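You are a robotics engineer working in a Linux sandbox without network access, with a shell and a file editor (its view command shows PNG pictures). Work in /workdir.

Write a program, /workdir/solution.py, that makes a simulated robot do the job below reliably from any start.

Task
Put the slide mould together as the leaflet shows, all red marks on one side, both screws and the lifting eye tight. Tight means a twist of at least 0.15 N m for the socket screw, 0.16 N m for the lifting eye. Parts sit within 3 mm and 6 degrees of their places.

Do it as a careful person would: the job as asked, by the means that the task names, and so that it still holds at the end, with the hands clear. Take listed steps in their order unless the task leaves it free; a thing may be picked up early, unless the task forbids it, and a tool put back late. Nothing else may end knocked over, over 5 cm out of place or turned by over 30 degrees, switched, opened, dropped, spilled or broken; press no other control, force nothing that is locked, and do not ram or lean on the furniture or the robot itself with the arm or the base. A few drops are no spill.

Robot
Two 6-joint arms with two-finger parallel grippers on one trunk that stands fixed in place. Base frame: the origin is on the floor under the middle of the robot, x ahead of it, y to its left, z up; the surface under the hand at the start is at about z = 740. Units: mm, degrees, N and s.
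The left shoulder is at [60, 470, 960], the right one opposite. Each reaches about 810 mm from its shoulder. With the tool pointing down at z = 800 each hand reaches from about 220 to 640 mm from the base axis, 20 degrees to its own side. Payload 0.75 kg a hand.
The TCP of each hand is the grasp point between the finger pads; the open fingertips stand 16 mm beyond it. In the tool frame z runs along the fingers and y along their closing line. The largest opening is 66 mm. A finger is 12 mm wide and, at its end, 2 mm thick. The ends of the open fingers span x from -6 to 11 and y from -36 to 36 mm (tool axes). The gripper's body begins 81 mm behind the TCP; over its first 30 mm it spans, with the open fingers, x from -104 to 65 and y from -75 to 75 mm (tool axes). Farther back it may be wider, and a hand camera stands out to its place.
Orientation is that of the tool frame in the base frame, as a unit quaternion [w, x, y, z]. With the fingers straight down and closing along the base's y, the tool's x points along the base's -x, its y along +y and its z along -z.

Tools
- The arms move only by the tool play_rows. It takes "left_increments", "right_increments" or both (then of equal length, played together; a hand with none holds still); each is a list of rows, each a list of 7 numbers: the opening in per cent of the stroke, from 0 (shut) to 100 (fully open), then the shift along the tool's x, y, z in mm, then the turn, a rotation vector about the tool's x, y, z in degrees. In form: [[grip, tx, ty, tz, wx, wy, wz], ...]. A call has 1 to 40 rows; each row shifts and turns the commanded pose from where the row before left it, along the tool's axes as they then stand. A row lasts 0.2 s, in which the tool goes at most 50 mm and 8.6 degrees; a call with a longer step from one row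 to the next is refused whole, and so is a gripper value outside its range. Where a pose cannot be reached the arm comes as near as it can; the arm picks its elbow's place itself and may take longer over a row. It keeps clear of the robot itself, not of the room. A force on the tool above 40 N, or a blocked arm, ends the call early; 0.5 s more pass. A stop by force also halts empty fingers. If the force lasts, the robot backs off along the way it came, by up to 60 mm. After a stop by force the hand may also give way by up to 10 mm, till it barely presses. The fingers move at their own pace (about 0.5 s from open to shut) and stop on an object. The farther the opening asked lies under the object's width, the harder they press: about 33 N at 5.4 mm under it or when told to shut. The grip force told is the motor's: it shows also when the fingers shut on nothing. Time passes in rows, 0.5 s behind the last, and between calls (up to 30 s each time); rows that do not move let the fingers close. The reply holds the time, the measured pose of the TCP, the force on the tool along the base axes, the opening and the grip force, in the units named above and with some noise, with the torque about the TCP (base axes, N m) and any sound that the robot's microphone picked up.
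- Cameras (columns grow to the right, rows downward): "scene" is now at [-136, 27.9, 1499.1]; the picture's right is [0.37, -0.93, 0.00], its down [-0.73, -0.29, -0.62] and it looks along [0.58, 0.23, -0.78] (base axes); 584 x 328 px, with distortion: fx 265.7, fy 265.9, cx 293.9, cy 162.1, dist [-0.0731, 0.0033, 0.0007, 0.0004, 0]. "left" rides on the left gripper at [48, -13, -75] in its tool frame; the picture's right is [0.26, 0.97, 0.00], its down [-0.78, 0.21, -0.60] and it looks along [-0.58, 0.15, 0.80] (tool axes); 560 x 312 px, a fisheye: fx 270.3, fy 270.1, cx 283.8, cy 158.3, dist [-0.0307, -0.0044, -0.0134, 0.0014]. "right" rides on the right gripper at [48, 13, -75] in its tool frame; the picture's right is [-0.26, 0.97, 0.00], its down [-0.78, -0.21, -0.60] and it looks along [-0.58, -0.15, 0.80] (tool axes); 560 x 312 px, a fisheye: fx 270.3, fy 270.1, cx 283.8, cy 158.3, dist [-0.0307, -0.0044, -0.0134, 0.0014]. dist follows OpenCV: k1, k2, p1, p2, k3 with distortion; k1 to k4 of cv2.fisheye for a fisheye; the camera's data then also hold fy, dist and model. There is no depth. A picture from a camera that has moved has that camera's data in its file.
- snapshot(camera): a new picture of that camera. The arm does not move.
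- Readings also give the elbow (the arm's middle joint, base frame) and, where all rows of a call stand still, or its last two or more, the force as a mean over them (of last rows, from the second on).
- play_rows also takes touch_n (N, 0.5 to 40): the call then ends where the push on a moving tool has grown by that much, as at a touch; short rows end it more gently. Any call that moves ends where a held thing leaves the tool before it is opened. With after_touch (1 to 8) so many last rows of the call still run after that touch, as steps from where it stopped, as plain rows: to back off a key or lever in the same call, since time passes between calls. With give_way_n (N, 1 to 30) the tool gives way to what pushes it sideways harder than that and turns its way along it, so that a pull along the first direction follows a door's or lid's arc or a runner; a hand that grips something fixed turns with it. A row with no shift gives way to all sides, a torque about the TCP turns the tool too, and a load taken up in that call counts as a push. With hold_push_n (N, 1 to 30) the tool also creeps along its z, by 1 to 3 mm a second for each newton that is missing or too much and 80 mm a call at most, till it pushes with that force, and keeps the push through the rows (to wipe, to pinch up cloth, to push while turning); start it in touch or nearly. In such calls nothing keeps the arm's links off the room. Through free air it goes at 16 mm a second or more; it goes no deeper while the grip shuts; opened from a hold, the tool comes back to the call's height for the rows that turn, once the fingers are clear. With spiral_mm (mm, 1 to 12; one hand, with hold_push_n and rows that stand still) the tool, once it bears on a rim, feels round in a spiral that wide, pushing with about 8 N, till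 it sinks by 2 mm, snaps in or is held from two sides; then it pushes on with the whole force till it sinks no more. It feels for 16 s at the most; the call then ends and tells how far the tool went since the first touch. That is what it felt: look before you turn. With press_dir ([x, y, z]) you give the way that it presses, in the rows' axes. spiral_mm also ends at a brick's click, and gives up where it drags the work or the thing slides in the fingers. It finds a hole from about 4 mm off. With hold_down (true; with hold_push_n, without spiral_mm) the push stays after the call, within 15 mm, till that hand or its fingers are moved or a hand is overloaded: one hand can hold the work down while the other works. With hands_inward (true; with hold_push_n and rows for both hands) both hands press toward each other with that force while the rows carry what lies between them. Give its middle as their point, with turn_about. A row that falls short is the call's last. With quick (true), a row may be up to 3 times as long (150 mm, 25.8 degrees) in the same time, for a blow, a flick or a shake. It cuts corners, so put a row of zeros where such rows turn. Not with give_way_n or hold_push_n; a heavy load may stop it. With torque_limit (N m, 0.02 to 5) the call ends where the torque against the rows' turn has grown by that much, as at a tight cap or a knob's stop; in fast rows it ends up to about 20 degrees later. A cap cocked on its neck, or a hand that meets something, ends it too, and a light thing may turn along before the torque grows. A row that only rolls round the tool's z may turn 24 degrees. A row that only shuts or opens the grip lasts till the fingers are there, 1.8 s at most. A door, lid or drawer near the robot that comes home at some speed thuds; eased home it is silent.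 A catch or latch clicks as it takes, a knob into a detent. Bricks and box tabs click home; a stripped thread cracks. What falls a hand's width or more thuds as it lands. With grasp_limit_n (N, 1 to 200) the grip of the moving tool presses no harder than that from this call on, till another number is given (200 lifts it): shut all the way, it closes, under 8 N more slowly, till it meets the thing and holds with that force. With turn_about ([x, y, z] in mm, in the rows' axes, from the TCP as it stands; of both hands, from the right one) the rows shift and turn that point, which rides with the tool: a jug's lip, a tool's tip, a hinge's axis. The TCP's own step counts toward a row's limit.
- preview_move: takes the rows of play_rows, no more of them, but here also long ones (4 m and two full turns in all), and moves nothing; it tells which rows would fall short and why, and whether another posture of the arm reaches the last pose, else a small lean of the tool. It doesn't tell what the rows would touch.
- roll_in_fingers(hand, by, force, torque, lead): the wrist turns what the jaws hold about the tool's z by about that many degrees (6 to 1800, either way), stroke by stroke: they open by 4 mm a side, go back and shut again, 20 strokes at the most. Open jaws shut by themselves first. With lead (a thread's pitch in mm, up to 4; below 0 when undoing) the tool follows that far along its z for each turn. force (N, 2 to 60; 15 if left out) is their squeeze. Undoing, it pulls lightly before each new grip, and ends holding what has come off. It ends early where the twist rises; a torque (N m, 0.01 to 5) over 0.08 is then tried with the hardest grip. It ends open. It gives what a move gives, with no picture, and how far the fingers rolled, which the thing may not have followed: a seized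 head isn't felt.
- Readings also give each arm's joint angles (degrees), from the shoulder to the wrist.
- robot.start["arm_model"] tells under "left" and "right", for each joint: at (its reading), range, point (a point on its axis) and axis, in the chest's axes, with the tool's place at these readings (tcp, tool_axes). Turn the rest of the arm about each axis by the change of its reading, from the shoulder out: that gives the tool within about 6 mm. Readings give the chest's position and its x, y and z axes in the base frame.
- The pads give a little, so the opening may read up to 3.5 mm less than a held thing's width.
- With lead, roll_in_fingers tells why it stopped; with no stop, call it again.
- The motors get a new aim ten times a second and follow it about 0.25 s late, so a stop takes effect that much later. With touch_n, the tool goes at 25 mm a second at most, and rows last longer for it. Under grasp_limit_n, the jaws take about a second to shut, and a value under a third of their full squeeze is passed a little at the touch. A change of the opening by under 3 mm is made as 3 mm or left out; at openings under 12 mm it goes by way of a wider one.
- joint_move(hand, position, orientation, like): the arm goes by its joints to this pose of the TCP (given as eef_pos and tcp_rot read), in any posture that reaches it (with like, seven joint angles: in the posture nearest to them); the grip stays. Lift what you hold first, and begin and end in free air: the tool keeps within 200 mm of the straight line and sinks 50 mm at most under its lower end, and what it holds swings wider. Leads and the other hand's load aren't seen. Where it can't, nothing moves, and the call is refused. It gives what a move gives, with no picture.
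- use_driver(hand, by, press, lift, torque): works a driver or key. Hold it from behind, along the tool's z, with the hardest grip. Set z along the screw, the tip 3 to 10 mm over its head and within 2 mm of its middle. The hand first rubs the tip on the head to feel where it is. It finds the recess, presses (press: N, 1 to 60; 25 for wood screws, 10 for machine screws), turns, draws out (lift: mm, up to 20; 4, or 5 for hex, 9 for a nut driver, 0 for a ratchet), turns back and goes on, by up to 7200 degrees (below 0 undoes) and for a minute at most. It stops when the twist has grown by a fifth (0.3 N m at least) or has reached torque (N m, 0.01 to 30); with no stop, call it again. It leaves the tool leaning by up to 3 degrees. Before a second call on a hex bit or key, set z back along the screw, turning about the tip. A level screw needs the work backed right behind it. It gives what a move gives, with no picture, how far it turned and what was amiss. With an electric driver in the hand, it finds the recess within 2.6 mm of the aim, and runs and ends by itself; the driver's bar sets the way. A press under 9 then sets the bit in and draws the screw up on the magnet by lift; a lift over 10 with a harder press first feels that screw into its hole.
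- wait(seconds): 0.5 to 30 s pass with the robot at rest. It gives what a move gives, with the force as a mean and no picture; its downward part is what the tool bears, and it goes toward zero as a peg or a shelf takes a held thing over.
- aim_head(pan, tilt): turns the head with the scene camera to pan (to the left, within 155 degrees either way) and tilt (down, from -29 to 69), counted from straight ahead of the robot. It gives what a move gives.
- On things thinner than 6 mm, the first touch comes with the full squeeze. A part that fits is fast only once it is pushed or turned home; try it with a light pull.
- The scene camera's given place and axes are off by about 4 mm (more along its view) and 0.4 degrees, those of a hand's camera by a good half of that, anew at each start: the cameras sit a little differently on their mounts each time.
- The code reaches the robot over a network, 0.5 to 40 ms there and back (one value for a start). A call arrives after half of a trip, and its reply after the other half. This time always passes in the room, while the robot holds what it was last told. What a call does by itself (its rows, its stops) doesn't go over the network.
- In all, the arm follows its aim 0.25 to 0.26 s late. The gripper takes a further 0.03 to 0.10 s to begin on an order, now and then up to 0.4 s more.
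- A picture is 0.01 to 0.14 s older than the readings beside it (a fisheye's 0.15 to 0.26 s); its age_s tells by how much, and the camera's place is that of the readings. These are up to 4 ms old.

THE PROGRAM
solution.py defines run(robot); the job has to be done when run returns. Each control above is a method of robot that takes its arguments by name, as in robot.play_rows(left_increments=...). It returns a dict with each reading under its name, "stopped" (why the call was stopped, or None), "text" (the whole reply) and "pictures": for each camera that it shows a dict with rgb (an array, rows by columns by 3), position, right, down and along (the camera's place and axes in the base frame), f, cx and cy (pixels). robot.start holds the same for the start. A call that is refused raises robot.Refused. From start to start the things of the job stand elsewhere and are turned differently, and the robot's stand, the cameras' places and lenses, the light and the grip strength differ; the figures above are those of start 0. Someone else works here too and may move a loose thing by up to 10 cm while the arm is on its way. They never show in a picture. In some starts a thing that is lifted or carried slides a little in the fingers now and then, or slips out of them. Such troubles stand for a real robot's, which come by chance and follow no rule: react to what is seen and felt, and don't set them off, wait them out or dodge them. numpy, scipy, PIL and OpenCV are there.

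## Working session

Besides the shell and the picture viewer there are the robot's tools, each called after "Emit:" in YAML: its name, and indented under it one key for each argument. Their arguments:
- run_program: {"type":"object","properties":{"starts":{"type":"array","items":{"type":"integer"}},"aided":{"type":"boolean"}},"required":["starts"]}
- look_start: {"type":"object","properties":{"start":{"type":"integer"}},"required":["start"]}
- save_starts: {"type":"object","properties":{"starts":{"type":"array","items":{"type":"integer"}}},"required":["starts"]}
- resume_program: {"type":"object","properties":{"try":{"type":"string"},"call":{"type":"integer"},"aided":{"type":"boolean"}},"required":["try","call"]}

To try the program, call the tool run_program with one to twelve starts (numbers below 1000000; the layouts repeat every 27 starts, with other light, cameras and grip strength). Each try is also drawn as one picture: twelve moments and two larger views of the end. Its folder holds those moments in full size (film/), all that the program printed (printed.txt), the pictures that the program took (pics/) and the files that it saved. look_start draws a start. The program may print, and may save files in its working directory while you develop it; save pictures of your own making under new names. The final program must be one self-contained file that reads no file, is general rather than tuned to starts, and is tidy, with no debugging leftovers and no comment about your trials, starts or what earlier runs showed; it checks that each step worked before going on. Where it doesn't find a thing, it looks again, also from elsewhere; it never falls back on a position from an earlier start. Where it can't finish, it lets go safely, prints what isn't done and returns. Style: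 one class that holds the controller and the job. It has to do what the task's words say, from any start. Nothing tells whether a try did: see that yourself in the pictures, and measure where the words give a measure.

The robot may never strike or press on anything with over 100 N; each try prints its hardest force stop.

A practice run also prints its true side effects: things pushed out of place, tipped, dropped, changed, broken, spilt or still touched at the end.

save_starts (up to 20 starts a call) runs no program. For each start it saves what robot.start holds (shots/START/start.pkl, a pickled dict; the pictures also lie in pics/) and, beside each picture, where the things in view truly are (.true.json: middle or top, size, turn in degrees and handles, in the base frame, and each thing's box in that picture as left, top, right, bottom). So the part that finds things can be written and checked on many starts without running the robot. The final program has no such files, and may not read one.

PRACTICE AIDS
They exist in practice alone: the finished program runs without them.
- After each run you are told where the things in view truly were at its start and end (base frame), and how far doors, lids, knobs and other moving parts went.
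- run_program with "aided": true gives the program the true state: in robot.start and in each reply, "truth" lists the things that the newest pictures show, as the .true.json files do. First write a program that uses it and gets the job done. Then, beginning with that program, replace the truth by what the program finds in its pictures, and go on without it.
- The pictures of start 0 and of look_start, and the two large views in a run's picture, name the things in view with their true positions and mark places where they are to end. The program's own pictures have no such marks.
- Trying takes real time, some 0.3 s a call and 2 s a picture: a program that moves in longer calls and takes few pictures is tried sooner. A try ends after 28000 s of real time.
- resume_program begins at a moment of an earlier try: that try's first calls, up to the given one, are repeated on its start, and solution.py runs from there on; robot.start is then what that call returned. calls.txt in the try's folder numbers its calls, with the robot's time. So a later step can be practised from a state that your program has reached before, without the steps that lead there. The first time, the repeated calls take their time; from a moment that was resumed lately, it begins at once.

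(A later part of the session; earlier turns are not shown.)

```bash
cd /workdir; cat src/f_job.py | head -560
```

```text
# ---------------------------------------------------------------- the job

TABLE_AREA = (170, 760, -440, 660)
TABLE_MIDDLE = np.array([380, 120, TABLE])
NUDGE = 125.0
TRIES = 20
PATIENCE = 3800.0
SEARCHES = 4
RISKY = 45.0
OUT_OF_REACH = 'out of reach'
PITCH = 1.25
SLIPS = ([(0, 0, 0, 0, 4), (0, 0, 0, 0, 9), (7, 0, 0, 0, 6), (-7, 0, 0, 0, 6), (0, 0, 0, -5, 4), (0, 0, 0, 5, 4),
          (0, 5, 0, 0, 6), (0, -5, 0, 0, 6), (0, 0, 0, -10, 4), (0, 0, 0, 11, 4), (0, 0, 7, 0, 5), (0, 0, -7, 0, 5)]
         + [(pitch, 0, 0, 0, 6) for pitch in (15, -15, 26, -26)])
WASHER_SLIPS = [(0, 0, aside, 0, 2) for aside in (0, 2.5, -2.5, 5, -5, 7.5, -7.5)]
PECKS = [(0, 0), (0, 0), (1.4, 0), (-1.4, 0), (0, 1.4), (0, -1.4), (1.8, 1.8), (-1.8, -1.8), (1.8, -1.8), (-1.8, 1.8)]
LEANINGS = [frame(5 * Z, turn(turn(Z * way) @ X * angle)) @ frame(-5 * Z) for angle in (7, 13) for way in range(0, 360, 45)]
ROCKING = [(ahead, aside, 0) for aside in (0, 1.5, -1.5, 3, -3) for ahead in (3.5, -3.5)]
REVERSED = flat(0, 0, 0, 180)
RUN_UP = np.array([0.45, 0.7, 0.7, 0.9, 0.9, 0.9])
SURVEY = {'left': [('base', 0, 0), ('base', 0, -70), ('base', 0, 70), ('top plate', 0, 0), ('cavity plate', -15, 0),
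                   ('top plate', 15, 60)],
          'right': [('rack', 0, 0), ('rack', 0, 70), ('rack', -15, -70), ('core', -10, 0), ('base', 20, 0),
                    ('base', 20, 60)]}


def new_thing(name, on=None, place=None):
    """It stands at place on another thing, or on the table; pose is None while it is held or lost.

    goal is the seat that it is meant for. A lost part was last seen or felt at the pose last, and may have dropped into one of its homes.
    felt: it has just been felt to go into its seat. stuck: it is in its seat, but not as it should be.
    unsure: it may be the other way up than noted."""
    return Record(name=name, kind=KINDS[name], shape=SHAPES[name], pose=None, on=on, place=place, seat=None, last=None,
                  goal=None, homes=[], tried=[], searches=0, turned=0.0, felt=False, stuck=False, unsure=False, done=False)


def square(point, half):
    return point[0] - half, point[0] + half, point[1] - half, point[1] + half


def coloured(view, kind, pose):
    """Tells whether a picture lacks grey where a yellow or red part would be."""
    grey = sample(view, view.colours['grey'], carry(pose, kind.marks[0][0][2])[None]).mean()
    return kind.colour not in ('yellow', 'red') or grey < 0.6


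def marked(view, kind, pose):
    """How much red a picture shows where a plate's mark would be."""
    return sample(view, view.colours['red'], carry(pose, kind.marks[0][2][2])[None]).mean()


def credible(kind, guess, colour):
    """Tells whether a guess shows enough of a thing's colour, or else fits its edges beyond doubt."""
    return guess.colour > colour or guess.score > (0.57 if kind.name == 'eye' else 0.67) and not kind.name.endswith('plug')


def propped(thing, pose):
    """Tells whether a large thing at a pose would be off the table, with no level place under it."""
    height = pose[2, 3] - TABLE
    return thing.kind.large and thing.on is None and height > (4 if angle_between(pose[:3, 2], Z) > 1.5 else 8)


def middle_of(thing, pose=None):
    return carry(thing.pose if pose is None else pose, thing.kind.middle)


def clear_way(tool):
    """Straight up, or as nearly so as fingers can go that stand on either side of something tilted."""
    across = tool[:3, 1] * (abs(tool[2, 1]) > 0.17)
    return unit(Z - across * across[2])


def flipped(kind, pose):
    return pose @ frame(2 * kind.middle, turn(180 * Y))


def slant_of(kind, arm, hold):
    """The angle between the axis of a held part and the line to the hand's camera."""
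    return angle_between(arm.mount[:3, 3] - carry(hold, kind.middle), hold[:3, 2])


class MouldJob:
    """Works the robot's arms and cameras, and puts the slide mould together with them."""

    def __init__(self, robot):
        self.robot, self.now = robot, robot.start
        self.arms = [new_arm('left', 1), new_arm('right', -1)]
        self.things = [new_thing(name) for name in ('base', 'top plate', 'cavity plate', 'core', 'rack', 'insert', 'bush', 'eye',
                                                    'key rest')]
        self.base, self.rack = self.thing('base'), self.thing('rack')
        self.things += [new_thing(name, self.rack, frame(place)) for name, place in RACKED]
        self.wall = np.zeros((len(MAP_X), len(MAP_Y)))
        self.offside = self.clutter = self.wall > 0
        self.area, self.scene, self.before, self.calibrated, self.ready = TABLE_AREA, None, None, False, False

    # ------------------------------------------------------------ readings and moves

    def call(self, tool, **options):
        reply = getattr(self.robot, tool)(**options)
        if 'time_s' in reply:
            self.now = reply
        self.record(tool, options, reply)  #D
        return reply

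    def report(self, news):
        print(f'{self.now["time_s"]:5.0f} s  {news}')

    def reading(self, arm, name):
        return self.now[f'{arm.name}_{name}']

    def told_pose(self, arm):
        return pose_of(self.reading(arm, 'eef_pos'), self.reading(arm, 'tcp_rot'))

    def joints(self, arm):
        """The joint angles as read; the tool's pose tells them more finely than their own readings."""
        joints, spare = solve(arm.told, self.told_pose(arm))
        return joints if spare > 0.5 else np.delete(self.reading(arm, 'joint angles'), 2)

    def tool(self, arm):
        """Where the tool truly is."""
        return pose_at(arm, self.joints(arm) + arm.zeros)

    def move_joints(self, arm, aim):
        """Takes the command straight to joint angles. Gives why it was stopped, or None."""
        pose = pose_at(arm.told, aim)
        position, orientation = pose[:3, 3].round(1), np.roll(Rotation.from_matrix(pose[:3, :3]).as_quat(), 1).round(3)
        stop = self.call('joint_move', hand=arm.name, position=position.tolist(), orientation=orientation.tolist(),
                         like=np.insert(aim, 2, 0).tolist())['stopped']
        arm.aim, arm.command = None if stop else aim, pose_of(position, orientation)
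        return stop

    def sync(self, arm):
        """Sets the command, which is no longer known after a stop, to a pose at which the arm stays where it is."""
        joints, arm.aim = self.joints(arm), None
        try:
            self.move_joints(arm, joints - lag_at(arm, joints, np.zeros(6)))
        except self.robot.Refused:
            arm.aim = None
            self.log('  sync refused')  #D
        if arm.aim is None:
            arm.aim, arm.command = self.joints(arm), self.told_pose(arm)

    def after_stop(self, arm, stop):
        for other in self.arms:
            other.aim = None
        self.sync(arm)
        if arm.part and 'left the tool' in str(stop):
            self.miss(arm)

    def steer(self, arm, aim):
        """Takes the command a short way by the joints, which is more exact than by rows."""
        try:
            stop = self.move_joints(arm, aim)
        except self.robot.Refused:
            self.log('  steer refused')  #D
            self.play(arm, [aim])
        else:
            if stop:
                self.after_stop(arm, stop)

    def play(self, arm, aims=(), still=0, **options):
        """Takes the command through joint angles, then holds it for some rows. Gives why it was stopped, or None.

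        The robot rounds rows to tenths, so each row makes up for the rounding of the one before."""
        if arm.aim is None:
            self.sync(arm)
        steps = []
        for joints in aims:
            start, end = arm.command, pose_at(arm.told, joints)
            step = step_between(start, end)
            count = int(max(np.linalg.norm(step[:3]) / 48, np.linalg.norm(step[3:]) / 8.3)) + 1
            for index in range(count):
                steps.append(step_between(arm.command, between(start, end, (index + 1) / count)).round(1).tolist())
                arm.command = moved(arm.command, np.array(steps[-1]))
        rows = [[100 * arm.opening / STROKE, *step] for step in steps + [[0] * 6] * still]
        aim, arm.aim = [arm.aim, *aims][-1], None
        for first in range(0, len(rows), 40):
            reply = self.call('play_rows', **{f'{arm.name}_increments': rows[first:first + 40]}, **options)
            stop = reply['stopped'] or (OUT_OF_REACH if OUT_OF_REACH in reply['text'] else None)
            if stop or 'hold_push_n' in options:
                self.after_stop(arm, stop)
                return stop
        arm.aim = aim
        return None

    def ahead_of_lag(self, arm, path):
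        """The commands that take the arm through true joint angles, and how far each joint runs one way at the end."""
        if arm.aim is None:
            self.sync(arm)
        here = self.joints(arm)
        lag, run, aims = here - arm.aim, np.zeros(6), []
        for joints in path - arm.zeros:
            change = joints - here
            run = np.where(change * run >= 0, run + change, change)
            lag = lag + (lag_at(arm, joints, change) - lag) * (1 - np.exp(-np.abs(change) / 0.2))
            aims.append(joints - lag)
            here = joints
        return aims, run

    def glide(self, arm, path, free=True, **options):
        """Takes the arm through true joint angles. In free air it learns its lag, and must get there."""
        goal = pose_at(arm, path[-1])
        if arm.load and arm.load.mass > 0.5:
            eased = spare_shoulder(arm, self.joints(arm) + arm.zeros, path)
            gaps = [clearance(arm, self.room(), np.array([pose_at(arm, joints) for joints in way]), bulk(arm)) for way in (path, eased)]
            if free and (gaps[1] < np.minimum(0, gaps[0] - 6)).any():
                raise RuntimeError(f'the {arm.part.name} is too heavy to be carried there')
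            path = eased
        aims, run = self.ahead_of_lag(arm, path)
        arm.parked = False
        stop = self.play(arm, aims, **options)
        self.note_lag(arm, path[-1] - arm.zeros, run, free and not stop)  #D
        if free and stop and (stop != OUT_OF_REACH or np.linalg.norm((self.tool(arm) - goal)[:3, 3]) > 12):
            raise RuntimeError(f'the {arm.name} arm did not get there: {stop}')
        if free and not stop:
            learn_lag(arm, path[-1] - arm.zeros, run, self.joints(arm) - arm.aim)
        return stop

    def sink(self, arm, level, lag=None):
        """Goes on straight down to a level, with the lag that the joints have had on the way down, or have now."""
        start, lag = self.tool(arm), self.joints(arm) - arm.aim if lag is None else lag
        self.steer(arm, joint_path(arm, [raised(start, level - start[2, 3])])[0] - arm.zeros - lag)

    def line(self, arm, pose, step=15, **options):
        return self.glide(arm, joint_path(arm, straight(self.tool(arm), pose, step)), **options)

    def rise(self, arm, height, way=Z):
        """Goes straight up, slowly at first."""
        start = self.tool(arm)
        self.line(arm, shifted(start, 10 * way), 4, free=False)
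        self.line(arm, shifted(start, height * way), 8)

    def travel(self, arm, pose):
        """Takes the tool to a pose, over all that stands in its way, with the other arm parked."""
        for other in self.arms:
            if other is not arm:
                self.park(other)
        self.glide(arm, way_to(arm, self.room(), self.tool(arm), pose))

    def park(self, arm):
        if not arm.parked:
            self.glide(arm, way_to(arm, self.room(), self.tool(arm), arm.park))
            arm.parked = True

    def grip(self, arm, opening):
        """Moves the fingers, and gives the opening that they come to."""
        arm.opening = opening
        for _ in range(3):
            if not self.play(arm, still=3):
                break
        return self.reading(arm, 'opening')

    def pinch(self, arm):
        """Shuts the fingers while their tips press lightly on what a thin part lies on."""
        rows = [[100 * arm.opening / STROKE] + [0] * 6] * 6 + [[0] * 7] * 5
        self.call('play_rows', **{f'{arm.name}_increments': rows}, hold_push_n=6, press_dir=self.down(arm))
        arm.aim = None
        return self.grip(arm, 0)

    def down(self, arm):
        """Straight down, in the tool's axes."""
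        return (-self.told_pose(arm)[2, :3]).tolist()

    def seek(self, arm, force):
        """Feels for a hole in a spiral, pressing straight down."""
        self.play(arm, still=10, hold_push_n=force, spiral_mm=4, press_dir=self.down(arm))

    # ------------------------------------------------------------ what stands where

    def thing(self, name):
        return next(thing for thing in self.things if thing.name == name)

    def riders(self, thing):
        return [other for other in self.things if other.on is thing]

    def standing(self, but=None):
        """The things whose places are known, leaving out one and what it carries."""
        return [thing for thing in self.things
                if thing.pose is not None and (but is None or (thing is not but and thing.on is not but))]

    def room(self, but=None, besides=()):
        return new_room([*self.standing(but), *besides], self.wall, self.clutter, self.area[3] - 70)

    def settle(self, thing, pose):
        """Notes where a thing is, and with it all that it carries. None: its place isn't known."""
        if pose is not None and thing.kind.large and thing.on is None and not (self.ready and propped(thing, pose)):
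            pose = flat(*pose[:2, 3], TABLE, yaw_of(pose))
        thing.pose = pose
        for rider in self.riders(thing):
            rider.pose = None if pose is None else pose @ rider.place

    def lodge(self, part, home):
        """Notes that a part stands at a place on another thing."""
        part.on, part.place, part.seat = home.on, home.place, home.seat
        self.settle(part, home.on.pose @ home.place)

    def uproot(self, thing):
        """Notes that a thing is no longer where it was."""
        thing.last = thing.pose
        thing.homes = [Record(on=thing.on, place=thing.place, seat=thing.seat)] if thing.on else []
        thing.on = thing.seat = None
        self.settle(thing, None)

    def miss(self, arm):
        """Notes that the held part has gone."""
        part, arm.part, arm.load = arm.part, None, None
        part.last = self.tool(arm) @ arm.hold
        raise RuntimeError(f'the {part.name} slipped out of the fingers')

    # ------------------------------------------------------------ looking

    def look(self, arm):
        """A picture from a hand's camera. The first ones tell, by the fingers, how the camera is mounted."""
        self.call('wait', seconds=0.5)
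        view = new_view(self.call('snapshot', camera=arm.name)['pictures'][arm.name])
        arm.opening_read = self.reading(arm, 'opening')
        if len(arm.mounts) < 6 and not arm.part:
            told = view.pose = inverse(self.told_pose(arm)) @ view.pose
            fingers = new_body(finger_shape(arm.opening_read), np.eye(4))
< truncated lines 320-335 >
...)
                cost = posture_costs(arm, tool)
                if np.isfinite(cost) and clearance(arm, room, tool[None], points)[0] > (8 if self.calibrated else 40):
                    view = aimed(arm, tool, max(arm.opening, arm.opening_read if arm.part else 0))
                    others = self.near(bodies[0].pose[:3, 3]) + [body for body in bodies if not hasattr(body, 'kind')]
                    shown = sum(len(visible(view, body, others)) for body in bodies)
                    offers.append((shown, rank + 0.3 * cost + arm.parked, arm, tool))
        if not offers:
            raise RuntimeError('there is no place from which to look')
        most = max(offer[0] for offer in offers)
        _, _, arm, tool = min((offer for offer in offers if offer[0] >= 0.7 * most), key=lambda offer: offer[1])
        self.travel(arm, tool)
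        return self.look(arm)

    def look_over(self, arms, body, point, distance, rolls=(0, 80, -80)):
        """Looks at a body from well above it."""
        return self.look_at(arms, lambda arm: viewpoints(arm, point, distance, (0, -20, 20, 40, 55), rolls), [body])

    def near(self, point, but=None):
        return [thing for thing in self.standing(but)
                if np.linalg.norm(thing.pose[:2, 3] - point[:2]) < (300 if thing.kind.large else 150)]

    def measure(self, view, thing, pose, doubt, spread=None):
        """Fits a thing, with all that it carries, to a picture, starting from a pose."""
        kind, lying = thing.kind, spread is None and not thing.kind.large
        if lying:
            grazing = ramp(angle_between(view.pose[:3, 3] - pose[:3, 3], Z), 50, 70)
            spread = (5, 5, 2 * grazing, 0, 0, 0 if kind.round and abs(pose[2, 2]) > 0.9 else 10)
        elif spread is None and not view.fisheye:
            spread = (5, 5, 0 if self.calibrated else 5, 0, 0, 4)
        elif spread is None and self.ready and propped(thing, pose):
            spread = (6, 6, 5, 4, 4, 4)
        elif spread is None:
            spread = (5, 5, 1.5, 0.3, 0.3, 3) if self.calibrated else (12, 12, 12, 4, 4, 4)
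        riders = [new_body(rider.shape, pose @ rider.place) for rider in self.riders(thing)]
        origin = frame(middle_of(thing, pose))
        others = self.near(origin[:3, 3], thing)
        found = fit(view, [new_body(kind.shape, pose)] + riders, origin, spread, doubt, others)
        if thing.name == 'eye' and pose[2, 2] < 0.7:
            tinted = fit(view, [new_body(SHAPES['grey of the eye'], pose)], origin, spread, doubt, others, True)
            found = tinted if tinted.score > found.score - 0.15 else found
        found.pose = found.pose @ inverse(origin) @ pose
        if lying:
            found.pose[2, 3] = pose[2, 3]
        if thing.name == 'pin' and abs(pose[2, 2]) < 0.1:
            self.align(view, thing, found, others)
        return found

    def align(self, view, pin, found, others):
        """Weighs in, for a pin that lies on its side and so shows but faint edges, how the shine along it fits."""
        rest, steps = pin.kind.rests[1], grid((0, -1.5, 1.5, -3, 3), np.arange(-8, 8.1), 0).reshape(-1, 3)
        middle = middle_of(pin, found.pose)
        poses = flat(*middle[:2], middle[2] - 6, heading(found.pose[:3, 2]) + 90) @ np.array([frame(step + 1.5 * Y) for step in steps])
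        shines = colour_scores(view, pin.kind.marks[1], new_ground(square(middle, 1), others, middle[2] - 6), poses)
        endwise = abs(unit(view.pose[:3, 3] - middle) @ found.pose[:3, 2])
        best = np.argmax(shines - np.abs(steps) @ (0.06, 0.006 + 0.03 * ramp(endwise, 0.5, 0.8), 0))
        found.pose, found.score = poses[best] @ rest, (found.score + shines[best]) / 2 * ramp(found.score, 0, 0.3)

    def marks(self, thing, rest):
        """The colours by which a thing shows: on the rack, those of its parts; on the base, those of its highest plate."""
        riders = self.riders(thing)
        plates = [rider for rider in riders if rider.name.endswith('plate')]
        if plates:
            plate = max(plates, key=lambda rider: rider.place[2, 3])
            return [(colour, weight, points if colour == 'any' else carry(plate.place, points))
                    for colour, weight, points in plate.kind.marks[0]]
        marks = list(thing.kind.marks[rest])
        for rider in riders if thing is self.rack else []:
            for colour, weight, points in rider.kind.marks[0]:
                points = carry(rider.place, points)
                share = {'pin': 0.05, 'washer': 0.1, 'screw': 0.2}.get(rider.name, 0.25)
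                marks.append((colour, weight * share, points[points[:, 2] > 22][:10]))
        return [mark for mark in marks if len(mark[2])]

    def hidden(self, places):
        """Tells which places lie behind the leaflets."""
        return self.wall[cells_of(places)] > 25

    def grounds(self, thing, area):
        """The level places within an area on which a thing may lie: the table and, if it gets carried, the large things."""
        grounds = [new_ground(area, self.standing(thing), blind=self.hidden,
                              allowed=lambda places: (self.wall[cells_of(places)] == 0)
                              & (thing.kind.large | (places[..., 0] < 270) | ~self.offside[cells_of(places)]))]
        large = [other for other in self.standing(thing) if other.kind.decks and thing.kind.grasps and self.calibrated]
        tops = cv2.morphologyEx(heights_of(large, self.wall), cv2.MORPH_CLOSE, disc(70 if thing.kind.large else 0))
        for other, deck in [(other, deck) for other in large for deck in other.kind.decks]:
            floor, points = other.pose[2, 3] + deck, carry(other.pose, other.kind.points)
            low, high = np.maximum(points.min(0)[:2], area[::2]), np.minimum(points.max(0)[:2], area[1::2])
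            if (low < high).all() and (np.abs(tops - floor) < 1).any():
                others = [body for body in self.standing(thing)
                          if body is not other and carry(body.pose, body.kind.crown)[2] > floor + 1]
                carrier = None if other.name == 'key rest' else other.on or other
                grounds.append(new_ground((low[0], high[0], low[1], high[1]), others, floor, carrier,
                                          lambda places: np.abs(tops[cells_of(places)] - places[..., 2]) < 1))
        return grounds

    def guesses(self, view, thing, area, count=3):
        """Where, within an area, a picture may show a thing; the likeliest first.

        They are found by colour, by edges in a close picture, and from where the thing last was."""
        kind, found, grounds = thing.kind, [], self.grounds(thing, area)
        close = view.fisheye and bool(kind.grasps) and not kind.name.endswith('plate')
        bare = wiped(view, self.standing(thing)) if close else view
        for index, rest in enumerate(kind.rests + kind.perches):
            size, marks = np.ptp(carry(rest, kind.points), axis=0), self.marks(thing, index)
            turns = [0] if kind.round and abs(rest[2, 2]) > 0.9 else range(0, 360, 5 if size[:2].max() > 55 else 15)
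            pitch = 3 if kind.large else 1.25 if view.fisheye else 2
            perched = index >= len(kind.rests)
            for ground in grounds[perched:]:
                poses = [] if perched else spot(view, marks, ground, turns, pitch, 2 if ground.on else count)
                if close and size[2] < 30 or kind.grasps and size[2] < 31 and not ground.on:
                    poses += scan(bare, kind.shape, rest, ground, turns, 0.8 * pitch, 2 if ground.on else 4)
                if perched:
                    poses = [spins[colour_scores(view, marks, ground, spins).argmax()] for spins in (spins_of(pose, 4) for pose in poses)]
                if kind.large and thing.last is not None and not ground.on:
                    poses.append(flat(*thing.last[:2, 3], TABLE, yaw_of(thing.last)))
                for pose in poses:
                    guess = self.measure(view if thing.name == 'eye' else bare, thing, pose @ rest, 2.5 * pitch)
                    guess.colour = colour_scores(view, marks, ground, np.array([pose, guess.pose @ inverse(rest)])) @ (0.3, 0.7)
                    guess.on = ground.on
                    if thing.name == 'washer' and ground.on is self.base:
                        guess.colour = kind.plain + 0.01
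                    found.append(guess)
        if kind.large and kind.grasps and thing.last is not None:
            found += self.proppings(bare, thing, area if view.fisheye else square(thing.last[:3, 3], 120))
        found.sort(key=lambda guess: -guess.score * (2 if view.fisheye else 1) - guess.colour)
        self.note_guesses(view, thing, found)  #D
        return found

    def proppings(self, view, thing, area):
        """Where, within an area, a picture may show a large part that has fallen partly onto other things."""
        kind, others = thing.kind, self.standing(thing)
        tops, marks, found = new_room(others, self.wall, self.clutter).near, kind.marks[0], []

        def colours(poses):
            shown = [(kind.colour, 0.35, marks[0][2]), ('wood', -0.5, marks[0][2])] + marks[2:3]
            return (colour_scores(view, shown, new_ground(area, blind=self.hidden), poses)
                    + 0.65 * colour_scores(view, marks[:2], new_ground(area, others, blind=self.hidden), poses))

        places = grid(np.arange(*area[:2], 8), np.arange(*area[2:], 8), 0).reshape(-1, 3)
        poses = np.repeat([flat(0, 0, 0, yaw_of(thing.last) + yaw) for yaw in range(-60, 61, 6)], len(places), 0)
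        poses[:, :3, 3] = np.tile(places, (21, 1))
        poses[:, 2, 3] = (TABLE + tops[cells_of(spread_over(poses, kind.underside[::3]))].max(1)) / 2
        poses = np.array([thing.last, *poses[poses[:, 2, 3] > TABLE + 2]])
        poses = np.array([come_to_rest(tops, kind, pose) for pose in poses[np.argsort(-colours(poses))[:250]]])
        while len(poses) and len(found) < 8:
            start = poses[colours(poses).argmax()]
            poses = poses[np.abs(spread_over(poses, kind.points) - carry(start, kind.points)).max((1, 2)) > 14]
            guess = self.measure(view, thing, self.measure(view, thing, start, 10, (8, 8, 8, 6, 6, 6)).pose, 4, (4,) * 6)
            guess.colour, guess.on = colours(guess.pose[None])[0], None
            found.append(guess)
        for guess in sorted(found, key=lambda guess: -2 * guess.score - guess.colour)[:2]:
            guess.pose, guess.score = self.polish(view, thing, guess.pose, guess.score)
            guess.colour = colours(guess.pose[None])[0]
        return [guess for guess in found if guess.pose[2, 3] > TABLE + 4]

    def polish(self, view, thing, pose, score):
        """Fits a large part from slightly other tilts and distances, for as long as that improves the fit."""
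        middle = frame(thing.kind.middle)
        while 0.28 < score < 0.8:
            ray = unit(view.pose[:3, 3] - middle_of(thing, pose))
            starts = [pose @ middle @ frame(axes=turn(angle * axis)) @ inverse(middle) for axis in (1.6 * X, Y, Z) for angle in (-6, 6)]
            starts += [shifted(pose, length * way) for way in (ray, Z, pose[:3, 0]) for length in (-12, 12)]
            found = max((self.measure(view, thing, start, 6, (7, 7, 7, 6, 6, 6)) for start in starts), key=lambda found: found.score)
            if found.score < score + 0.02:
                break
            pose, score = found.pose, found.score
        return pose, score

    def adopt(self, thing, guess):
        """Notes that a thing lies where a guess has it."""
        thing.on, thing.place = guess.on, guess.on and inverse(guess.on.pose) @ guess.pose
        self.settle(thing, guess.pose)

    def track(self, view, thing, widely=True):
        """Tells whether a picture shows a thing at its known place or, widely, as far off as someone may have moved it."""
        found = self.measure(view, thing, thing.pose, 5)
        if thing.name.endswith('plate') and marked(view, thing.kind, found.pose @ REVERSED) > marked(view, thing.kind, found.pose) + 0.5:
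            found = self.measure(view, thing, found.pose @ REVERSED, 5)
        found.on = None
        self.note_fit('track', view, thing, found)  #D
        if found.score < (0.56 if thing.name in ('eye', 'base') else 0.65) and widely:
            for guess in self.guesses(view, thing, square(thing.pose[:3, 3], NUDGE)):
                likely = thing.kind.grasps and not thing.name.endswith('plate') or guess.pose[:3, 0] @ thing.pose[:3, 0] > 0.5
                if likely and guess.score > found.score + 0.05 and credible(thing.kind, guess, thing.kind.plain / 2):
                    found = guess
        if thing.kind.symmetric and found.pose[:3, 2] @ thing.pose[:3, 2] < -0.5:
            found.pose = flipped(thing.kind, found.pose)
        if found.score > thing.kind.sure:
            self.adopt(thing, found)
        return found.score > thing.kind.sure

    def keep_up_with(self, view, arm, thing):
        """Tracks a thing in a close picture, and else in one from farther off. Tells whether the close one did."""
        if self.track(view, thing):
            return True
        if not self.track(self.look_over([arm], thing, middle_of(thing), 300), thing):
            self.uproot(thing)
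            raise RuntimeError(f'the {thing.name} is not where it was')
        return False

    def leanings(self, view, part, rack):
        """Fits for a screw that leans in its wide hole, with the rack at a pose."""
        if part.name != 'screw' or part.on is not self.rack or part.place[2, 3] > 10:
            return []
        hole = min((place for name, place in RACKED if name == 'screw'), key=lambda place: abs(place[0] - part.place[0, 3]))
        return [self.measure(view, part, rack @ frame(hole) @ leaning, 3, (1, 1, 0, 3, 3, 0)) for leaning in LEANINGS]

    def sight(self, view, part):
        """Tells whether a picture shows a part on the thing that carries it, and notes just where."""
        found = self.measure(view, part, part.pose, 3, (2, 2, 0, 0, 0, 0 if part.kind.round and part.pose[2, 2] > 0.9 else 6))
        if found.score < 0.55:
            found = max([found] + self.leanings(view, part, part.on.pose), key=lambda other: other.score + 0.1 * (other is found))
        self.note_fit('sight', view, part, found)  #D
        seen = found.score > (0.55 if part.name == 'washer' and part.on is self.base else 0.35)
        if seen:
            part.pose, part.place = found.pose, inverse(part.on.pose) @ found.pose
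        return seen

    def pose_under(self, view, part):
        """Where a picture shows the thing that carries a part, whatever has become of the part."""
        carrier, part.on = part.on, None
        found = self.measure(view, carrier, carrier.pose, 3)
        part.on = carrier
        self.note_fit('under', view, carrier, found)  #D
        return found.pose if found.score > 0.45 else carrier.pose
```

```bash
cd /workdir; sed -n 315,340p src/f_job.py; sed -n 560,900p src/f_job.py
```

```text
        view = new_view(self.call('snapshot', camera=arm.name)['pictures'][arm.name])
        arm.opening_read = self.reading(arm, 'opening')
        if len(arm.mounts) < 6 and not arm.part:
            told = view.pose = inverse(self.told_pose(arm)) @ view.pose
            fingers = new_body(finger_shape(arm.opening_read), np.eye(4))
            found = fit(view, [fingers], told, (2, 2, 3.5, 0.25, 0.25, 0.25), 6)
            arm.mounts.append((found.score, step_between(found.pose, told)))
            best = max(score for score, _ in arm.mounts)
            arm.mount = moved(told, np.median([step for score, step in arm.mounts if score > best - 0.08], 0))
            self.log('mount', arm.name, found.score, arm.mounts[-1][1])  #D
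        arm.view = view
        self.note_view(arm, view)  #D
        return aimed(arm, self.tool(arm), arm.opening_read)

    def look_at(self, arms, tools_of, bodies):
        """Looks at some bodies from the first safe pose, among those offered for each arm, that shows them well."""
        room, offers = self.room(), []
        for arm in arms:
            points = bulk(arm)
            for rank, tool in enumerate(tools_of(arm)):
                tool = within_reach(arm, tool)
                cost = posture_costs(arm, tool)
                if np.isfinite(cost) and clearance(arm, room, tool[None], points)[0] > (8 if self.calibrated else 40):
                    view = aimed(arm, tool, max(arm.opening, arm.opening_read if arm.part else 0))
                    others = self.near(bodies[0].pose[:3, 3]) + [body for body in bodies if not hasattr(body, 'kind')]
                    shown = sum(len(visible(view, body, others)) for body in bodies)
        return found.pose if found.score > 0.45 else carrier.pose

    def inspect(self, part):
        """Looks how a part lies at its noted place on the base or the rack; tells whether it is there."""
        kind, carrier, seat = part.kind, part.on, part.seat
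        if part.name == 'washer' and carrier is self.base:
            return self.make_out(part)
        nominal = seat.place @ flat(0, 0, 0, yaw_of(part.place) * seat.spins) if seat else part.place
        spread = (0.7, 0.7, 4, 0, 0, 0) if kind.round else (2, 2, 4, 2, 2, 2) if kind.large else (0.7, 0.7, 4, 1, 1, 15)
        starts = [frame(height * Z) for height in (np.arange(-seat.thread, seat.entry + 5, 4.5) if seat else [0, 4])]
        starts += [frame((4 * way, 0, 3.3), turn(-2.2 * way * Y)) for way in (-1, 1) if kind.large]
        starts += [start @ flat(0, 0, 0, yaw) for start in starts for yaw in range(30, 180, 30) if part.name == 'eye']
        if not seat and part.name.endswith(('washer', 'plug')) and part.pose[2, 2] > 0.9:
            spread, starts = (1.5, 1.5, 0, 0, 0, 0), [frame(aside) for aside in grid(*[(0, -4, 4, -8, 8)] * 2, 0).reshape(-1, 3)]
        point = carry(part.pose, kind.crown)

        def offers(arm, again):
            tool = self.tool(arm)
            close = [moved(tool, (*back, 0, 0, 0)) for back in ((0, 0, 0), (0, 0, -30), (40, 0, -40), (90, 0, -60))]
            far = viewpoints(arm, point, 240 if kind.large else 180, (0, -20, 20, 40), (80, -80) if again else (0, 80, -80))
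            return far if again or np.linalg.norm(tool[:3, 3] - point) > 130 else close + far

        for again in (False, True):
            view = self.look_at(self.arms, lambda arm: offers(arm, again), [part])
            under = self.pose_under(view, part)
            pose = under @ nominal
            fits = [self.measure(view, part, pose @ start, 2.5, spread) for start in starts]
            if max(found.score for found in fits) < 0.5:
                fits += self.leanings(view, part, under)
            found = max(fits, key=lambda found: found.score - 0.003 * abs((found.pose - under @ part.place)[2, 3]))
            self.note_fit('seated', view, part, found)  #D
            self.log('  lies', step_between(pose, found.pose), coloured(view, kind, found.pose))  #D
            sure = found.score > (0.45 if part.name == 'pin' else kind.sure - 0.05)
            if sure and coloured(view, kind, found.pose) and (found.pose - pose)[2, 3] > -4 - 5 * (not kind.large):
                part.place = inverse(under) @ found.pose
                self.settle(carrier, under)
                return True
        return False

    def make_out(self, washer):
        """Looks for a washer round its noted place on the bright top plate, and else all over that; tells whether it is there.

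        It shows only from aside, and not against the glare, so that it may take several sides."""
        point, rays = washer.pose[:3, 3], []
        asides = [aside for aside in grid(*[np.arange(-15, 15.1, 2.5)] * 2, 0).reshape(-1, 3) if np.linalg.norm(aside) < 16]

        def offers(arm):
            tools = viewpoints(arm, point, 160, (15, 25, 35, 5, -15, -30, 45), (0, 80, -80, 150, -150, 40))
            return [tool for tool in tools for ray in [carry(tool, arm.mount[:3, 3]) - point]
                    if 35 < angle_between(ray, Z) < 52 + 6 * len(rays) and all(angle_between(ray, other) > 30 for other in rays)]

        while len(rays) < 4:
            try:
                view = self.look_at(self.arms, offers, [washer])
            except RuntimeError:
                break
            rays.append(view.pose[:3, 3] - point)
            self.settle(self.base, self.pose_under(view, washer))
            tops = heights_of([body for body in self.standing(washer) if body.kind.large], self.wall)
            starts = [shifted(washer.pose, aside) for aside in asides]
            starts = [start for start in starts if np.mean(np.abs(tops[cells_of(carry(start, washer.kind.rim))] - start[2, 3]) < 2) > 0.6]
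            fits = [self.measure(view, washer, start, 1.2, (1.5, 1.5, 0, 0, 0, 0)) for start in starts]
            for found in fits:
                found.merit = found.score + 0.05 * washer.searches * (np.linalg.norm(found.pose[:3, 3] - point) < 4)
                found.merit -= 0.004 * np.linalg.norm((found.pose - washer.pose)[:3, 3]) + (found.seen[0] < 22)
            if max((found.merit for found in fits), default=0) < 0.52 and len(washer.tried) < 4:
                fits = [guess for guess in self.guesses(view, washer, square(point, 130)) if guess.on is self.base]
                for found in fits:
                    found.merit = max(found.score, self.measure(view, washer, found.pose, 1.2).score - 0.1) - 0.03
            found = max(fits, key=lambda found: found.merit, default=None)
            found and self.note_fit('seated', view, washer, found)  #D
            if found and found.merit >= 0.52:
                washer.goal and self.log('  lies', step_between(self.base.pose @ washer.goal.place, found.pose))  #D
                self.adopt(washer, Record(on=self.base, pose=found.pose))
                return True
        return False

    def weigh_up(self, view, arm):
        """Tells whether a picture shows how the part lies in the fingers: as gripped, unless it has clearly slid since."""
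        part, pivot, tool = arm.part, frame(arm.grasp.middle), view.pose @ inverse(arm.mount)
        others = [new_body(thing.shape, inverse(tool) @ thing.pose) for thing in self.near(tool[:3, 3])]
        bare = Record(**{**vars(view), 'pose': arm.mount, 'screens': view.screens[:1]})
        best = None
        for pitch, roll, aside, up, doubt in WASHER_SLIPS if part.name == 'washer' else SLIPS:
            start = pivot @ frame(axes=turn((roll, pitch, 0))) @ inverse(pivot) @ arm.gripped @ frame((aside, 0, up))
            origin = start if part.name == 'washer' else pivot
            found = fit(bare, [new_body(part.shape, start)], origin, part.kind.slack, doubt, others)
            margin = 0.04 + 0.06 * (part.name in ('eye', 'core')) + 0.08 * (up > 0 and not arm.bumped)
            if best is None or found.score > best.score + margin and sum(found.seen) > min(25, 0.75 * sum(best.seen)):
                best = Record(score=found.score, pose=found.pose @ inverse(origin) @ start, seen=found.seen, slid=bool(best))
            if best.score > (0.88 if part.name == 'washer' or arm.bumped else 0.7):
                break
        self.note_hold(bare, arm, best)  #D
        seen = best.score > (0.62 if part.name == 'washer' else part.kind.sure) and sum(best.seen) >= 8
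        if seen:
            arm.hold = best.pose
            if best.slid or part.kind.large:
                arm.gripped = best.pose
        view.screens[1:] = [new_body(part.shape, inverse(arm.mount) @ arm.hold)]
        return seen

    def top_shows(self, view, part, pose):
        """How clearly the upper end of a pin or plug at a pose shows as its taper or printed face; below 0 it is the other end."""
        if part.name == 'pin':
            starts = [pose @ frame(up * Z) for up in (0, -3, 3, -6, 6)]
            taper, butt = (max(fit(view, [new_body(SHAPES[end], start)], start, (1, 1, 2, 0, 0, 0), 2).score for start in starts)
                           for end in ('taper', 'butt'))
            return (taper - butt) / 0.16
        face = grid(*[np.arange(-10, 10.1, 0.4)] * 2, 10)
        levels = sample(view, view.level, carry(pose, face)).astype(np.float32)
        inner = np.hypot(face[..., 0], face[..., 1]) < 0.6 * part.kind.points[:, 0].max()
        return (np.percentile(cv2.morphologyEx(levels, cv2.MORPH_BLACKHAT, np.ones((9, 9)))[inner], 90) - 0.085) / 0.03

    def wrong_way_up(self, view, arm):
        """Tells whether a picture shows that a held pin or plug, which has had a fall, is the other way up than noted."""
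        part, bare = arm.part, Record(**{**vars(view), 'pose': arm.mount, 'screens': view.screens[:1]})
        slant = slant_of(part.kind, arm, arm.hold)
        if not part.unsure or 60 < slant < 120:
            return False
        evidence = self.top_shows(bare, part, arm.hold) if slant < 90 else -self.top_shows(bare, part, flipped(part.kind, arm.hold))
        self.log('  way up', slant, evidence)  #D
        part.unsure = evidence < 0.5
        return evidence < -0.5

    # ------------------------------------------------------------ getting to know the place

    def overlook(self):
        """A picture from the head, with both arms out of the way."""
        for arm in self.arms:
            self.park(arm)
        return new_view(self.call('snapshot', camera='scene')['pictures']['scene'])

    def memorise(self):
        """Keeps a picture from the head, with the places of the things, against which a dropped part will stand out."""
        self.before = Record(view=self.overlook(), poses=[thing.pose for thing in self.things])
        return True

    def newcomers(self, near):
        """The places at which the head's last picture shows something new that isn't accounted for; the likeliest first."""
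        if not self.before:
            return []
        known = [new_body(thing.shape, pose) for thing, then in zip(self.things, self.before.poses)
                 if then is None or thing.pose is None or np.abs(spread_over(thing.pose - then, thing.kind.points)).max() > 4
                 for pose in (then, thing.pose) if pose is not None]
        places = grid(np.arange(*self.area[:2], CELL), np.arange(*self.area[2:], CELL), 0).reshape(-1, 3)
        places[:, 2] = heights_of(self.standing(), self.wall)[cells_of(places)] + 6
        places = places[(self.wall[cells_of(places)] == 0) & past_trunk(self.scene, places)]
        local = carry(inverse(self.scene.pose), places)
        pixels, found = project(self.scene, local), []
        for weight, pixel in changes(self.scene, self.before.view, known):
            hits = np.flatnonzero(np.linalg.norm(pixels - pixel, axis=1) < 1.5)
            if len(hits):
                place = places[hits[local[hits, 2].argmin()]] - 6 * Z
                found.append((np.log(weight) - np.linalg.norm((place - near)[:2]) / 300, place))
        self.log('  newcomers', [(round(float(rank), 1), place.round().tolist()) for rank, place in found])  #D
        return [place for _, place in sorted(found, key=lambda pair: -pair[0])[:3]]

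    def survey(self):
        """Finds the large things, and what else is in the way, in a picture from the head."""
        view = self.scene = self.overlook()
        large = [thing for thing in self.things[:5] if thing.on is None]
        if self.calibrated:
            steady = [body for thing in large if thing.pose is not None for body in [thing] + self.riders(thing)]
            found = fit(view, steady, view.pose, (6, 6, 8, 0.5, 0.5, 0.5), 12)
            view.pose = view.pose @ inverse(found.pose) @ view.pose
            self.log('scene camera', found.score)  #D
        for thing in large:
            if thing.pose is not None and (propped(thing, thing.pose) or self.measure(view, thing, thing.pose, 3).score > 0.55):
                continue
            thing.last = thing.last if thing.pose is None else thing.pose
            best = self.guesses(view, thing, TABLE_AREA)[0]
            if best.score > 0.45 and not best.on:
                self.settle(thing, best.pose)
        self.chart()

    def chart(self):
        """Notes what the head's last picture shows besides the table and the known things."""
        wide, self.clutter = table_map(self.scene, self.standing())
        if not self.ready:
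            self.offside, self.wall = wide, back_wall(wide)

    def first_sight(self, view, thing):
        """Finds a large thing in a picture from a hand whose place is as yet some degrees and centimetres off."""
        best = None
        for pose in spot(view, self.marks(thing, 0), new_ground(square(thing.pose[:3, 3], 45)),
                         yaw_of(thing.pose) + np.arange(-9, 10, 3), 3, 2):
            ray = view.pose[:3, 3] - pose[:3, 3]
            for height in (0, -14, 14):
                found = self.measure(view, thing, shifted(pose, ray / ray[2] * height), 10)
                again = self.measure(view, thing, found.pose, 10) if found.score < 0.75 else found
                best = max([found, again] + [best] * bool(best), key=lambda guess: guess.score)
                if best.score > 0.75:
                    return best
        return best

    def calibrate_arms(self):
        """Looks at the large things from several sides with each hand, to learn where the arms truly point."""
        sightings = []
        for arm in self.arms:
            self.look(arm)
            own = []
            for name, tilt, roll in SURVEY[arm.name] + [(name, tilt - 10, roll + 35) for name, tilt, roll in SURVEY[arm.name]]:
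                thing = self.thing(name)
                if thing.pose is None or len(own) == 6:
                    continue
                tilts = tilt + np.array([0, 10, -10, 20, -20, 30, 40])
                try:
                    view = self.look_at([arm], lambda arm: viewpoints(arm, thing.pose[:3, 3], 260, tilts, [roll], 885), [thing])
                except RuntimeError:
                    continue
                found = self.first_sight(view, thing)
                self.note_fit('first', view, thing, found)  #D
                if found.score > 0.62:
                    own.append(new_sighting(arm, self.joints(arm), view, thing, found))
            if len(own) < 3:
                raise RuntimeError(f'the {arm.name} hand sees too little to find its bearings')
            sightings += own
        guesses = {thing.name: thing.pose for thing in self.standing()}
        while True:
            places, misfits = calibrate(self.arms, sightings, guesses)
            self.log('misfits', misfits)  #D
            if misfits.max() < 2.5 or len(sightings) <= 8:
                break
            sightings.pop(misfits.argmax())
        for name, pose in places.items():
            self.settle(self.thing(name), pose)
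        self.calibrated = True
        self.note_calibration()  #D

    def confirm(self, part, pose, hunches):
        """Looks closely, from two sides, at a place where a part may lie; tells whether it does.

        What looks most like the part, in whatever pose, is added to the hunches."""
        kind, found = part.kind, []
        for rolls in ((0, 80, -80), (-70, 70, 130, -130, 20)):
            point = middle_of(part, pose)
            try:
                view = self.look_over(self.arms, new_body(part.shape, pose), point, 250 if kind.large else 190, rolls)
            except RuntimeError:
                break
            guesses = self.guesses(view, part, square(point, 20 if found else 35), 4)
            hunches += sorted(guesses, key=lambda guess: -guess.score - guess.colour)[:1]
            likely = [guess for guess in guesses
                      if guess.score > kind.sure + (-0.08 if found else 0.03) and credible(kind, guess, kind.plain)]
            if not likely or found and np.linalg.norm(middle_of(part, likely[0].pose) - point) > 12:
                return False
            found.append((likely[0].score - angle_between(view.pose[:3, 3] - point, Z) / 150, likely[0]))
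            pose = likely[0].pose
        if found:
            self.adopt(part, max(found, key=lambda pair: pair[0])[1])
        return bool(found)

    def locate(self, part):
        """Looks for a part where the head sees something new, where it last was, and else all over the table.

        Tells whether it is found. If it shows only in no known pose, it is dragged to where it may lie flat."""
        tried, hunches, rolls = [], [], np.roll((0, 80, -80), part.searches)

        def follow(view, area, most):
            for guess in self.guesses(view, part, area, 10):
                point = middle_of(part, guess.pose)
                near = min(np.linalg.norm((point - arm.root[:3, 3])[:2]) for arm in self.arms) < 770
                inside = point[1] < self.area[3] and (point[0] > TRUNK_FRONT + 18 or guess.score > 0.65) or part.kind.large
                fresh = all(np.linalg.norm(point - other) > 25 or guess.score > score + 0.15 for other, score in tried)
                likely = guess.score > max(0.55 - guess.colour, 0.28 * (view.fisheye or bool(guess.on)))
                if most and near and inside and fresh and likely and credible(part.kind, guess, part.kind.plain / 2):
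                    tried.append((point, guess.score))
                    most -= 1
                    if part.kind.large and part.last is not None and guess.score > 0.78:
                        self.adopt(part, guess)
                    if part.pose is not None or self.confirm(part, guess.pose, hunches):
                        return True
            return False

        def search(point, distance):
            stand_in = new_body(SHAPES['insert'], frame(point + 70 * Z * part.kind.large))
            try:
                view = self.look_over(self.arms, stand_in, point, distance, rolls)
            except RuntimeError:
                return False
            return follow(view, square(point, distance / 2), 2)

        def weight(hunch):
            point = middle_of(part, hunch.pose)
            new = any(np.linalg.norm((point - place)[:2]) < (80 if part.kind.large else 25) for place in news)
            cornered = beside[cells_of(point)] > TABLE + 5 and point[0] > TRUNK_FRONT + 18 and hunch.on is not self.base
            return hunch.score + hunch.colour + (0.5 if new else 0 if cornered else -2) - np.linalg.norm((point - last)[:2]) / 2000

        if part.last is None:
            return follow(self.scene, self.area, 5) or any(search(point, 340) for point in SWEEP)
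        last = np.r_[part.last[:2, 3], TABLE]
        tops = [carry(thing.pose, (x, 0, max([22] + [rider.place[2, 3] for rider in self.riders(thing)])))
                for thing in (self.base, self.rack) for x in (-65, 65) if thing.pose is not None and not part.kind.large]
        tops, sweep = (sorted(points, key=lambda point: np.linalg.norm(point - last)) for points in (tops, SWEEP))
        news, beside = self.newcomers(last), new_room(self.standing(), 0 * self.wall, self.clutter).far
        if (part.kind.large and follow(self.scene, self.area, 1)
                or any(self.confirm(part, frame(place) @ part.kind.rests[0], hunches) for place in news) or search(last, 300)
                or any(search(point, 190) for point in tops if np.linalg.norm(point - last) < 160)
                or follow(self.scene, self.area, 5) or any(search(point, 340) for point in sweep)):
            return True
        hunch = max(hunches, key=weight, default=None)
        hunch and self.log('  hunch', weight(hunch), hunch.score, hunch.colour, middle_of(part, hunch.pose))  #D
        if hunch and weight(hunch) > 0.9 and part.kind.grasps:
            self.adopt(part, hunch)
            self.drag(part, 25)
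        return False

    def find(self, thing):
        """Finds a lost thing: in a place into which it may have dropped, or else on the table."""
        def distance(home):
            return np.linalg.norm((home.on.pose @ home.place - thing.last)[:2, 3])

        if thing.searches < SEARCHES:
            for home in sorted((home for home in thing.homes if distance(home) < 120), key=distance):
                self.lodge(thing, home)
                if self.inspect(thing):
                    return
                thing.on = thing.seat = thing.pose = None
            self.survey()
        if thing.pose is None and (thing.searches == SEARCHES or not self.locate(thing)):
            thing.searches = min(SEARCHES, thing.searches + 1)
            raise RuntimeError(f'the {thing.name} is nowhere to be seen')
        thing.searches, thing.unsure = 0, thing.kind.symmetric
        self.chart()

    # ------------------------------------------------------------ taking and putting

    def plan(self, part, seat):
        """The next hop of a part on its way to its seat. Where the way is risky, more places on the table are tried."""
        kind, room = part.kind, self.room(part)
        goal = self.base.pose @ seat.place
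        on_rib = part.name == 'washer' and part.on is self.rack and part.place[2, 3] > self.rack.kind.decks[0] + 4
        routes = []
        for spacing in (30, 10):
            stations = [new_station(spins_of(part.pose, spacing // 2) if kind.round else [part.pose], part.seat)]
            stations += stations_for(kind, part.pose, self.arms, room, spacing)
            if part.name == 'eye':
                stations += [new_station([pose], EYE_STAND) for pose in spins_of(self.base.pose @ EYE_STAND.place)]
            stations.append(new_station(spins_of(goal, spacing // 2) if seat.spins else [goal], seat))
            routes += [route for route in best_routes(kind, self.arms, room, stations) if (route.grasp.short > 0) == on_rib]
            if any(route.cost < RISKY for route in routes):
```

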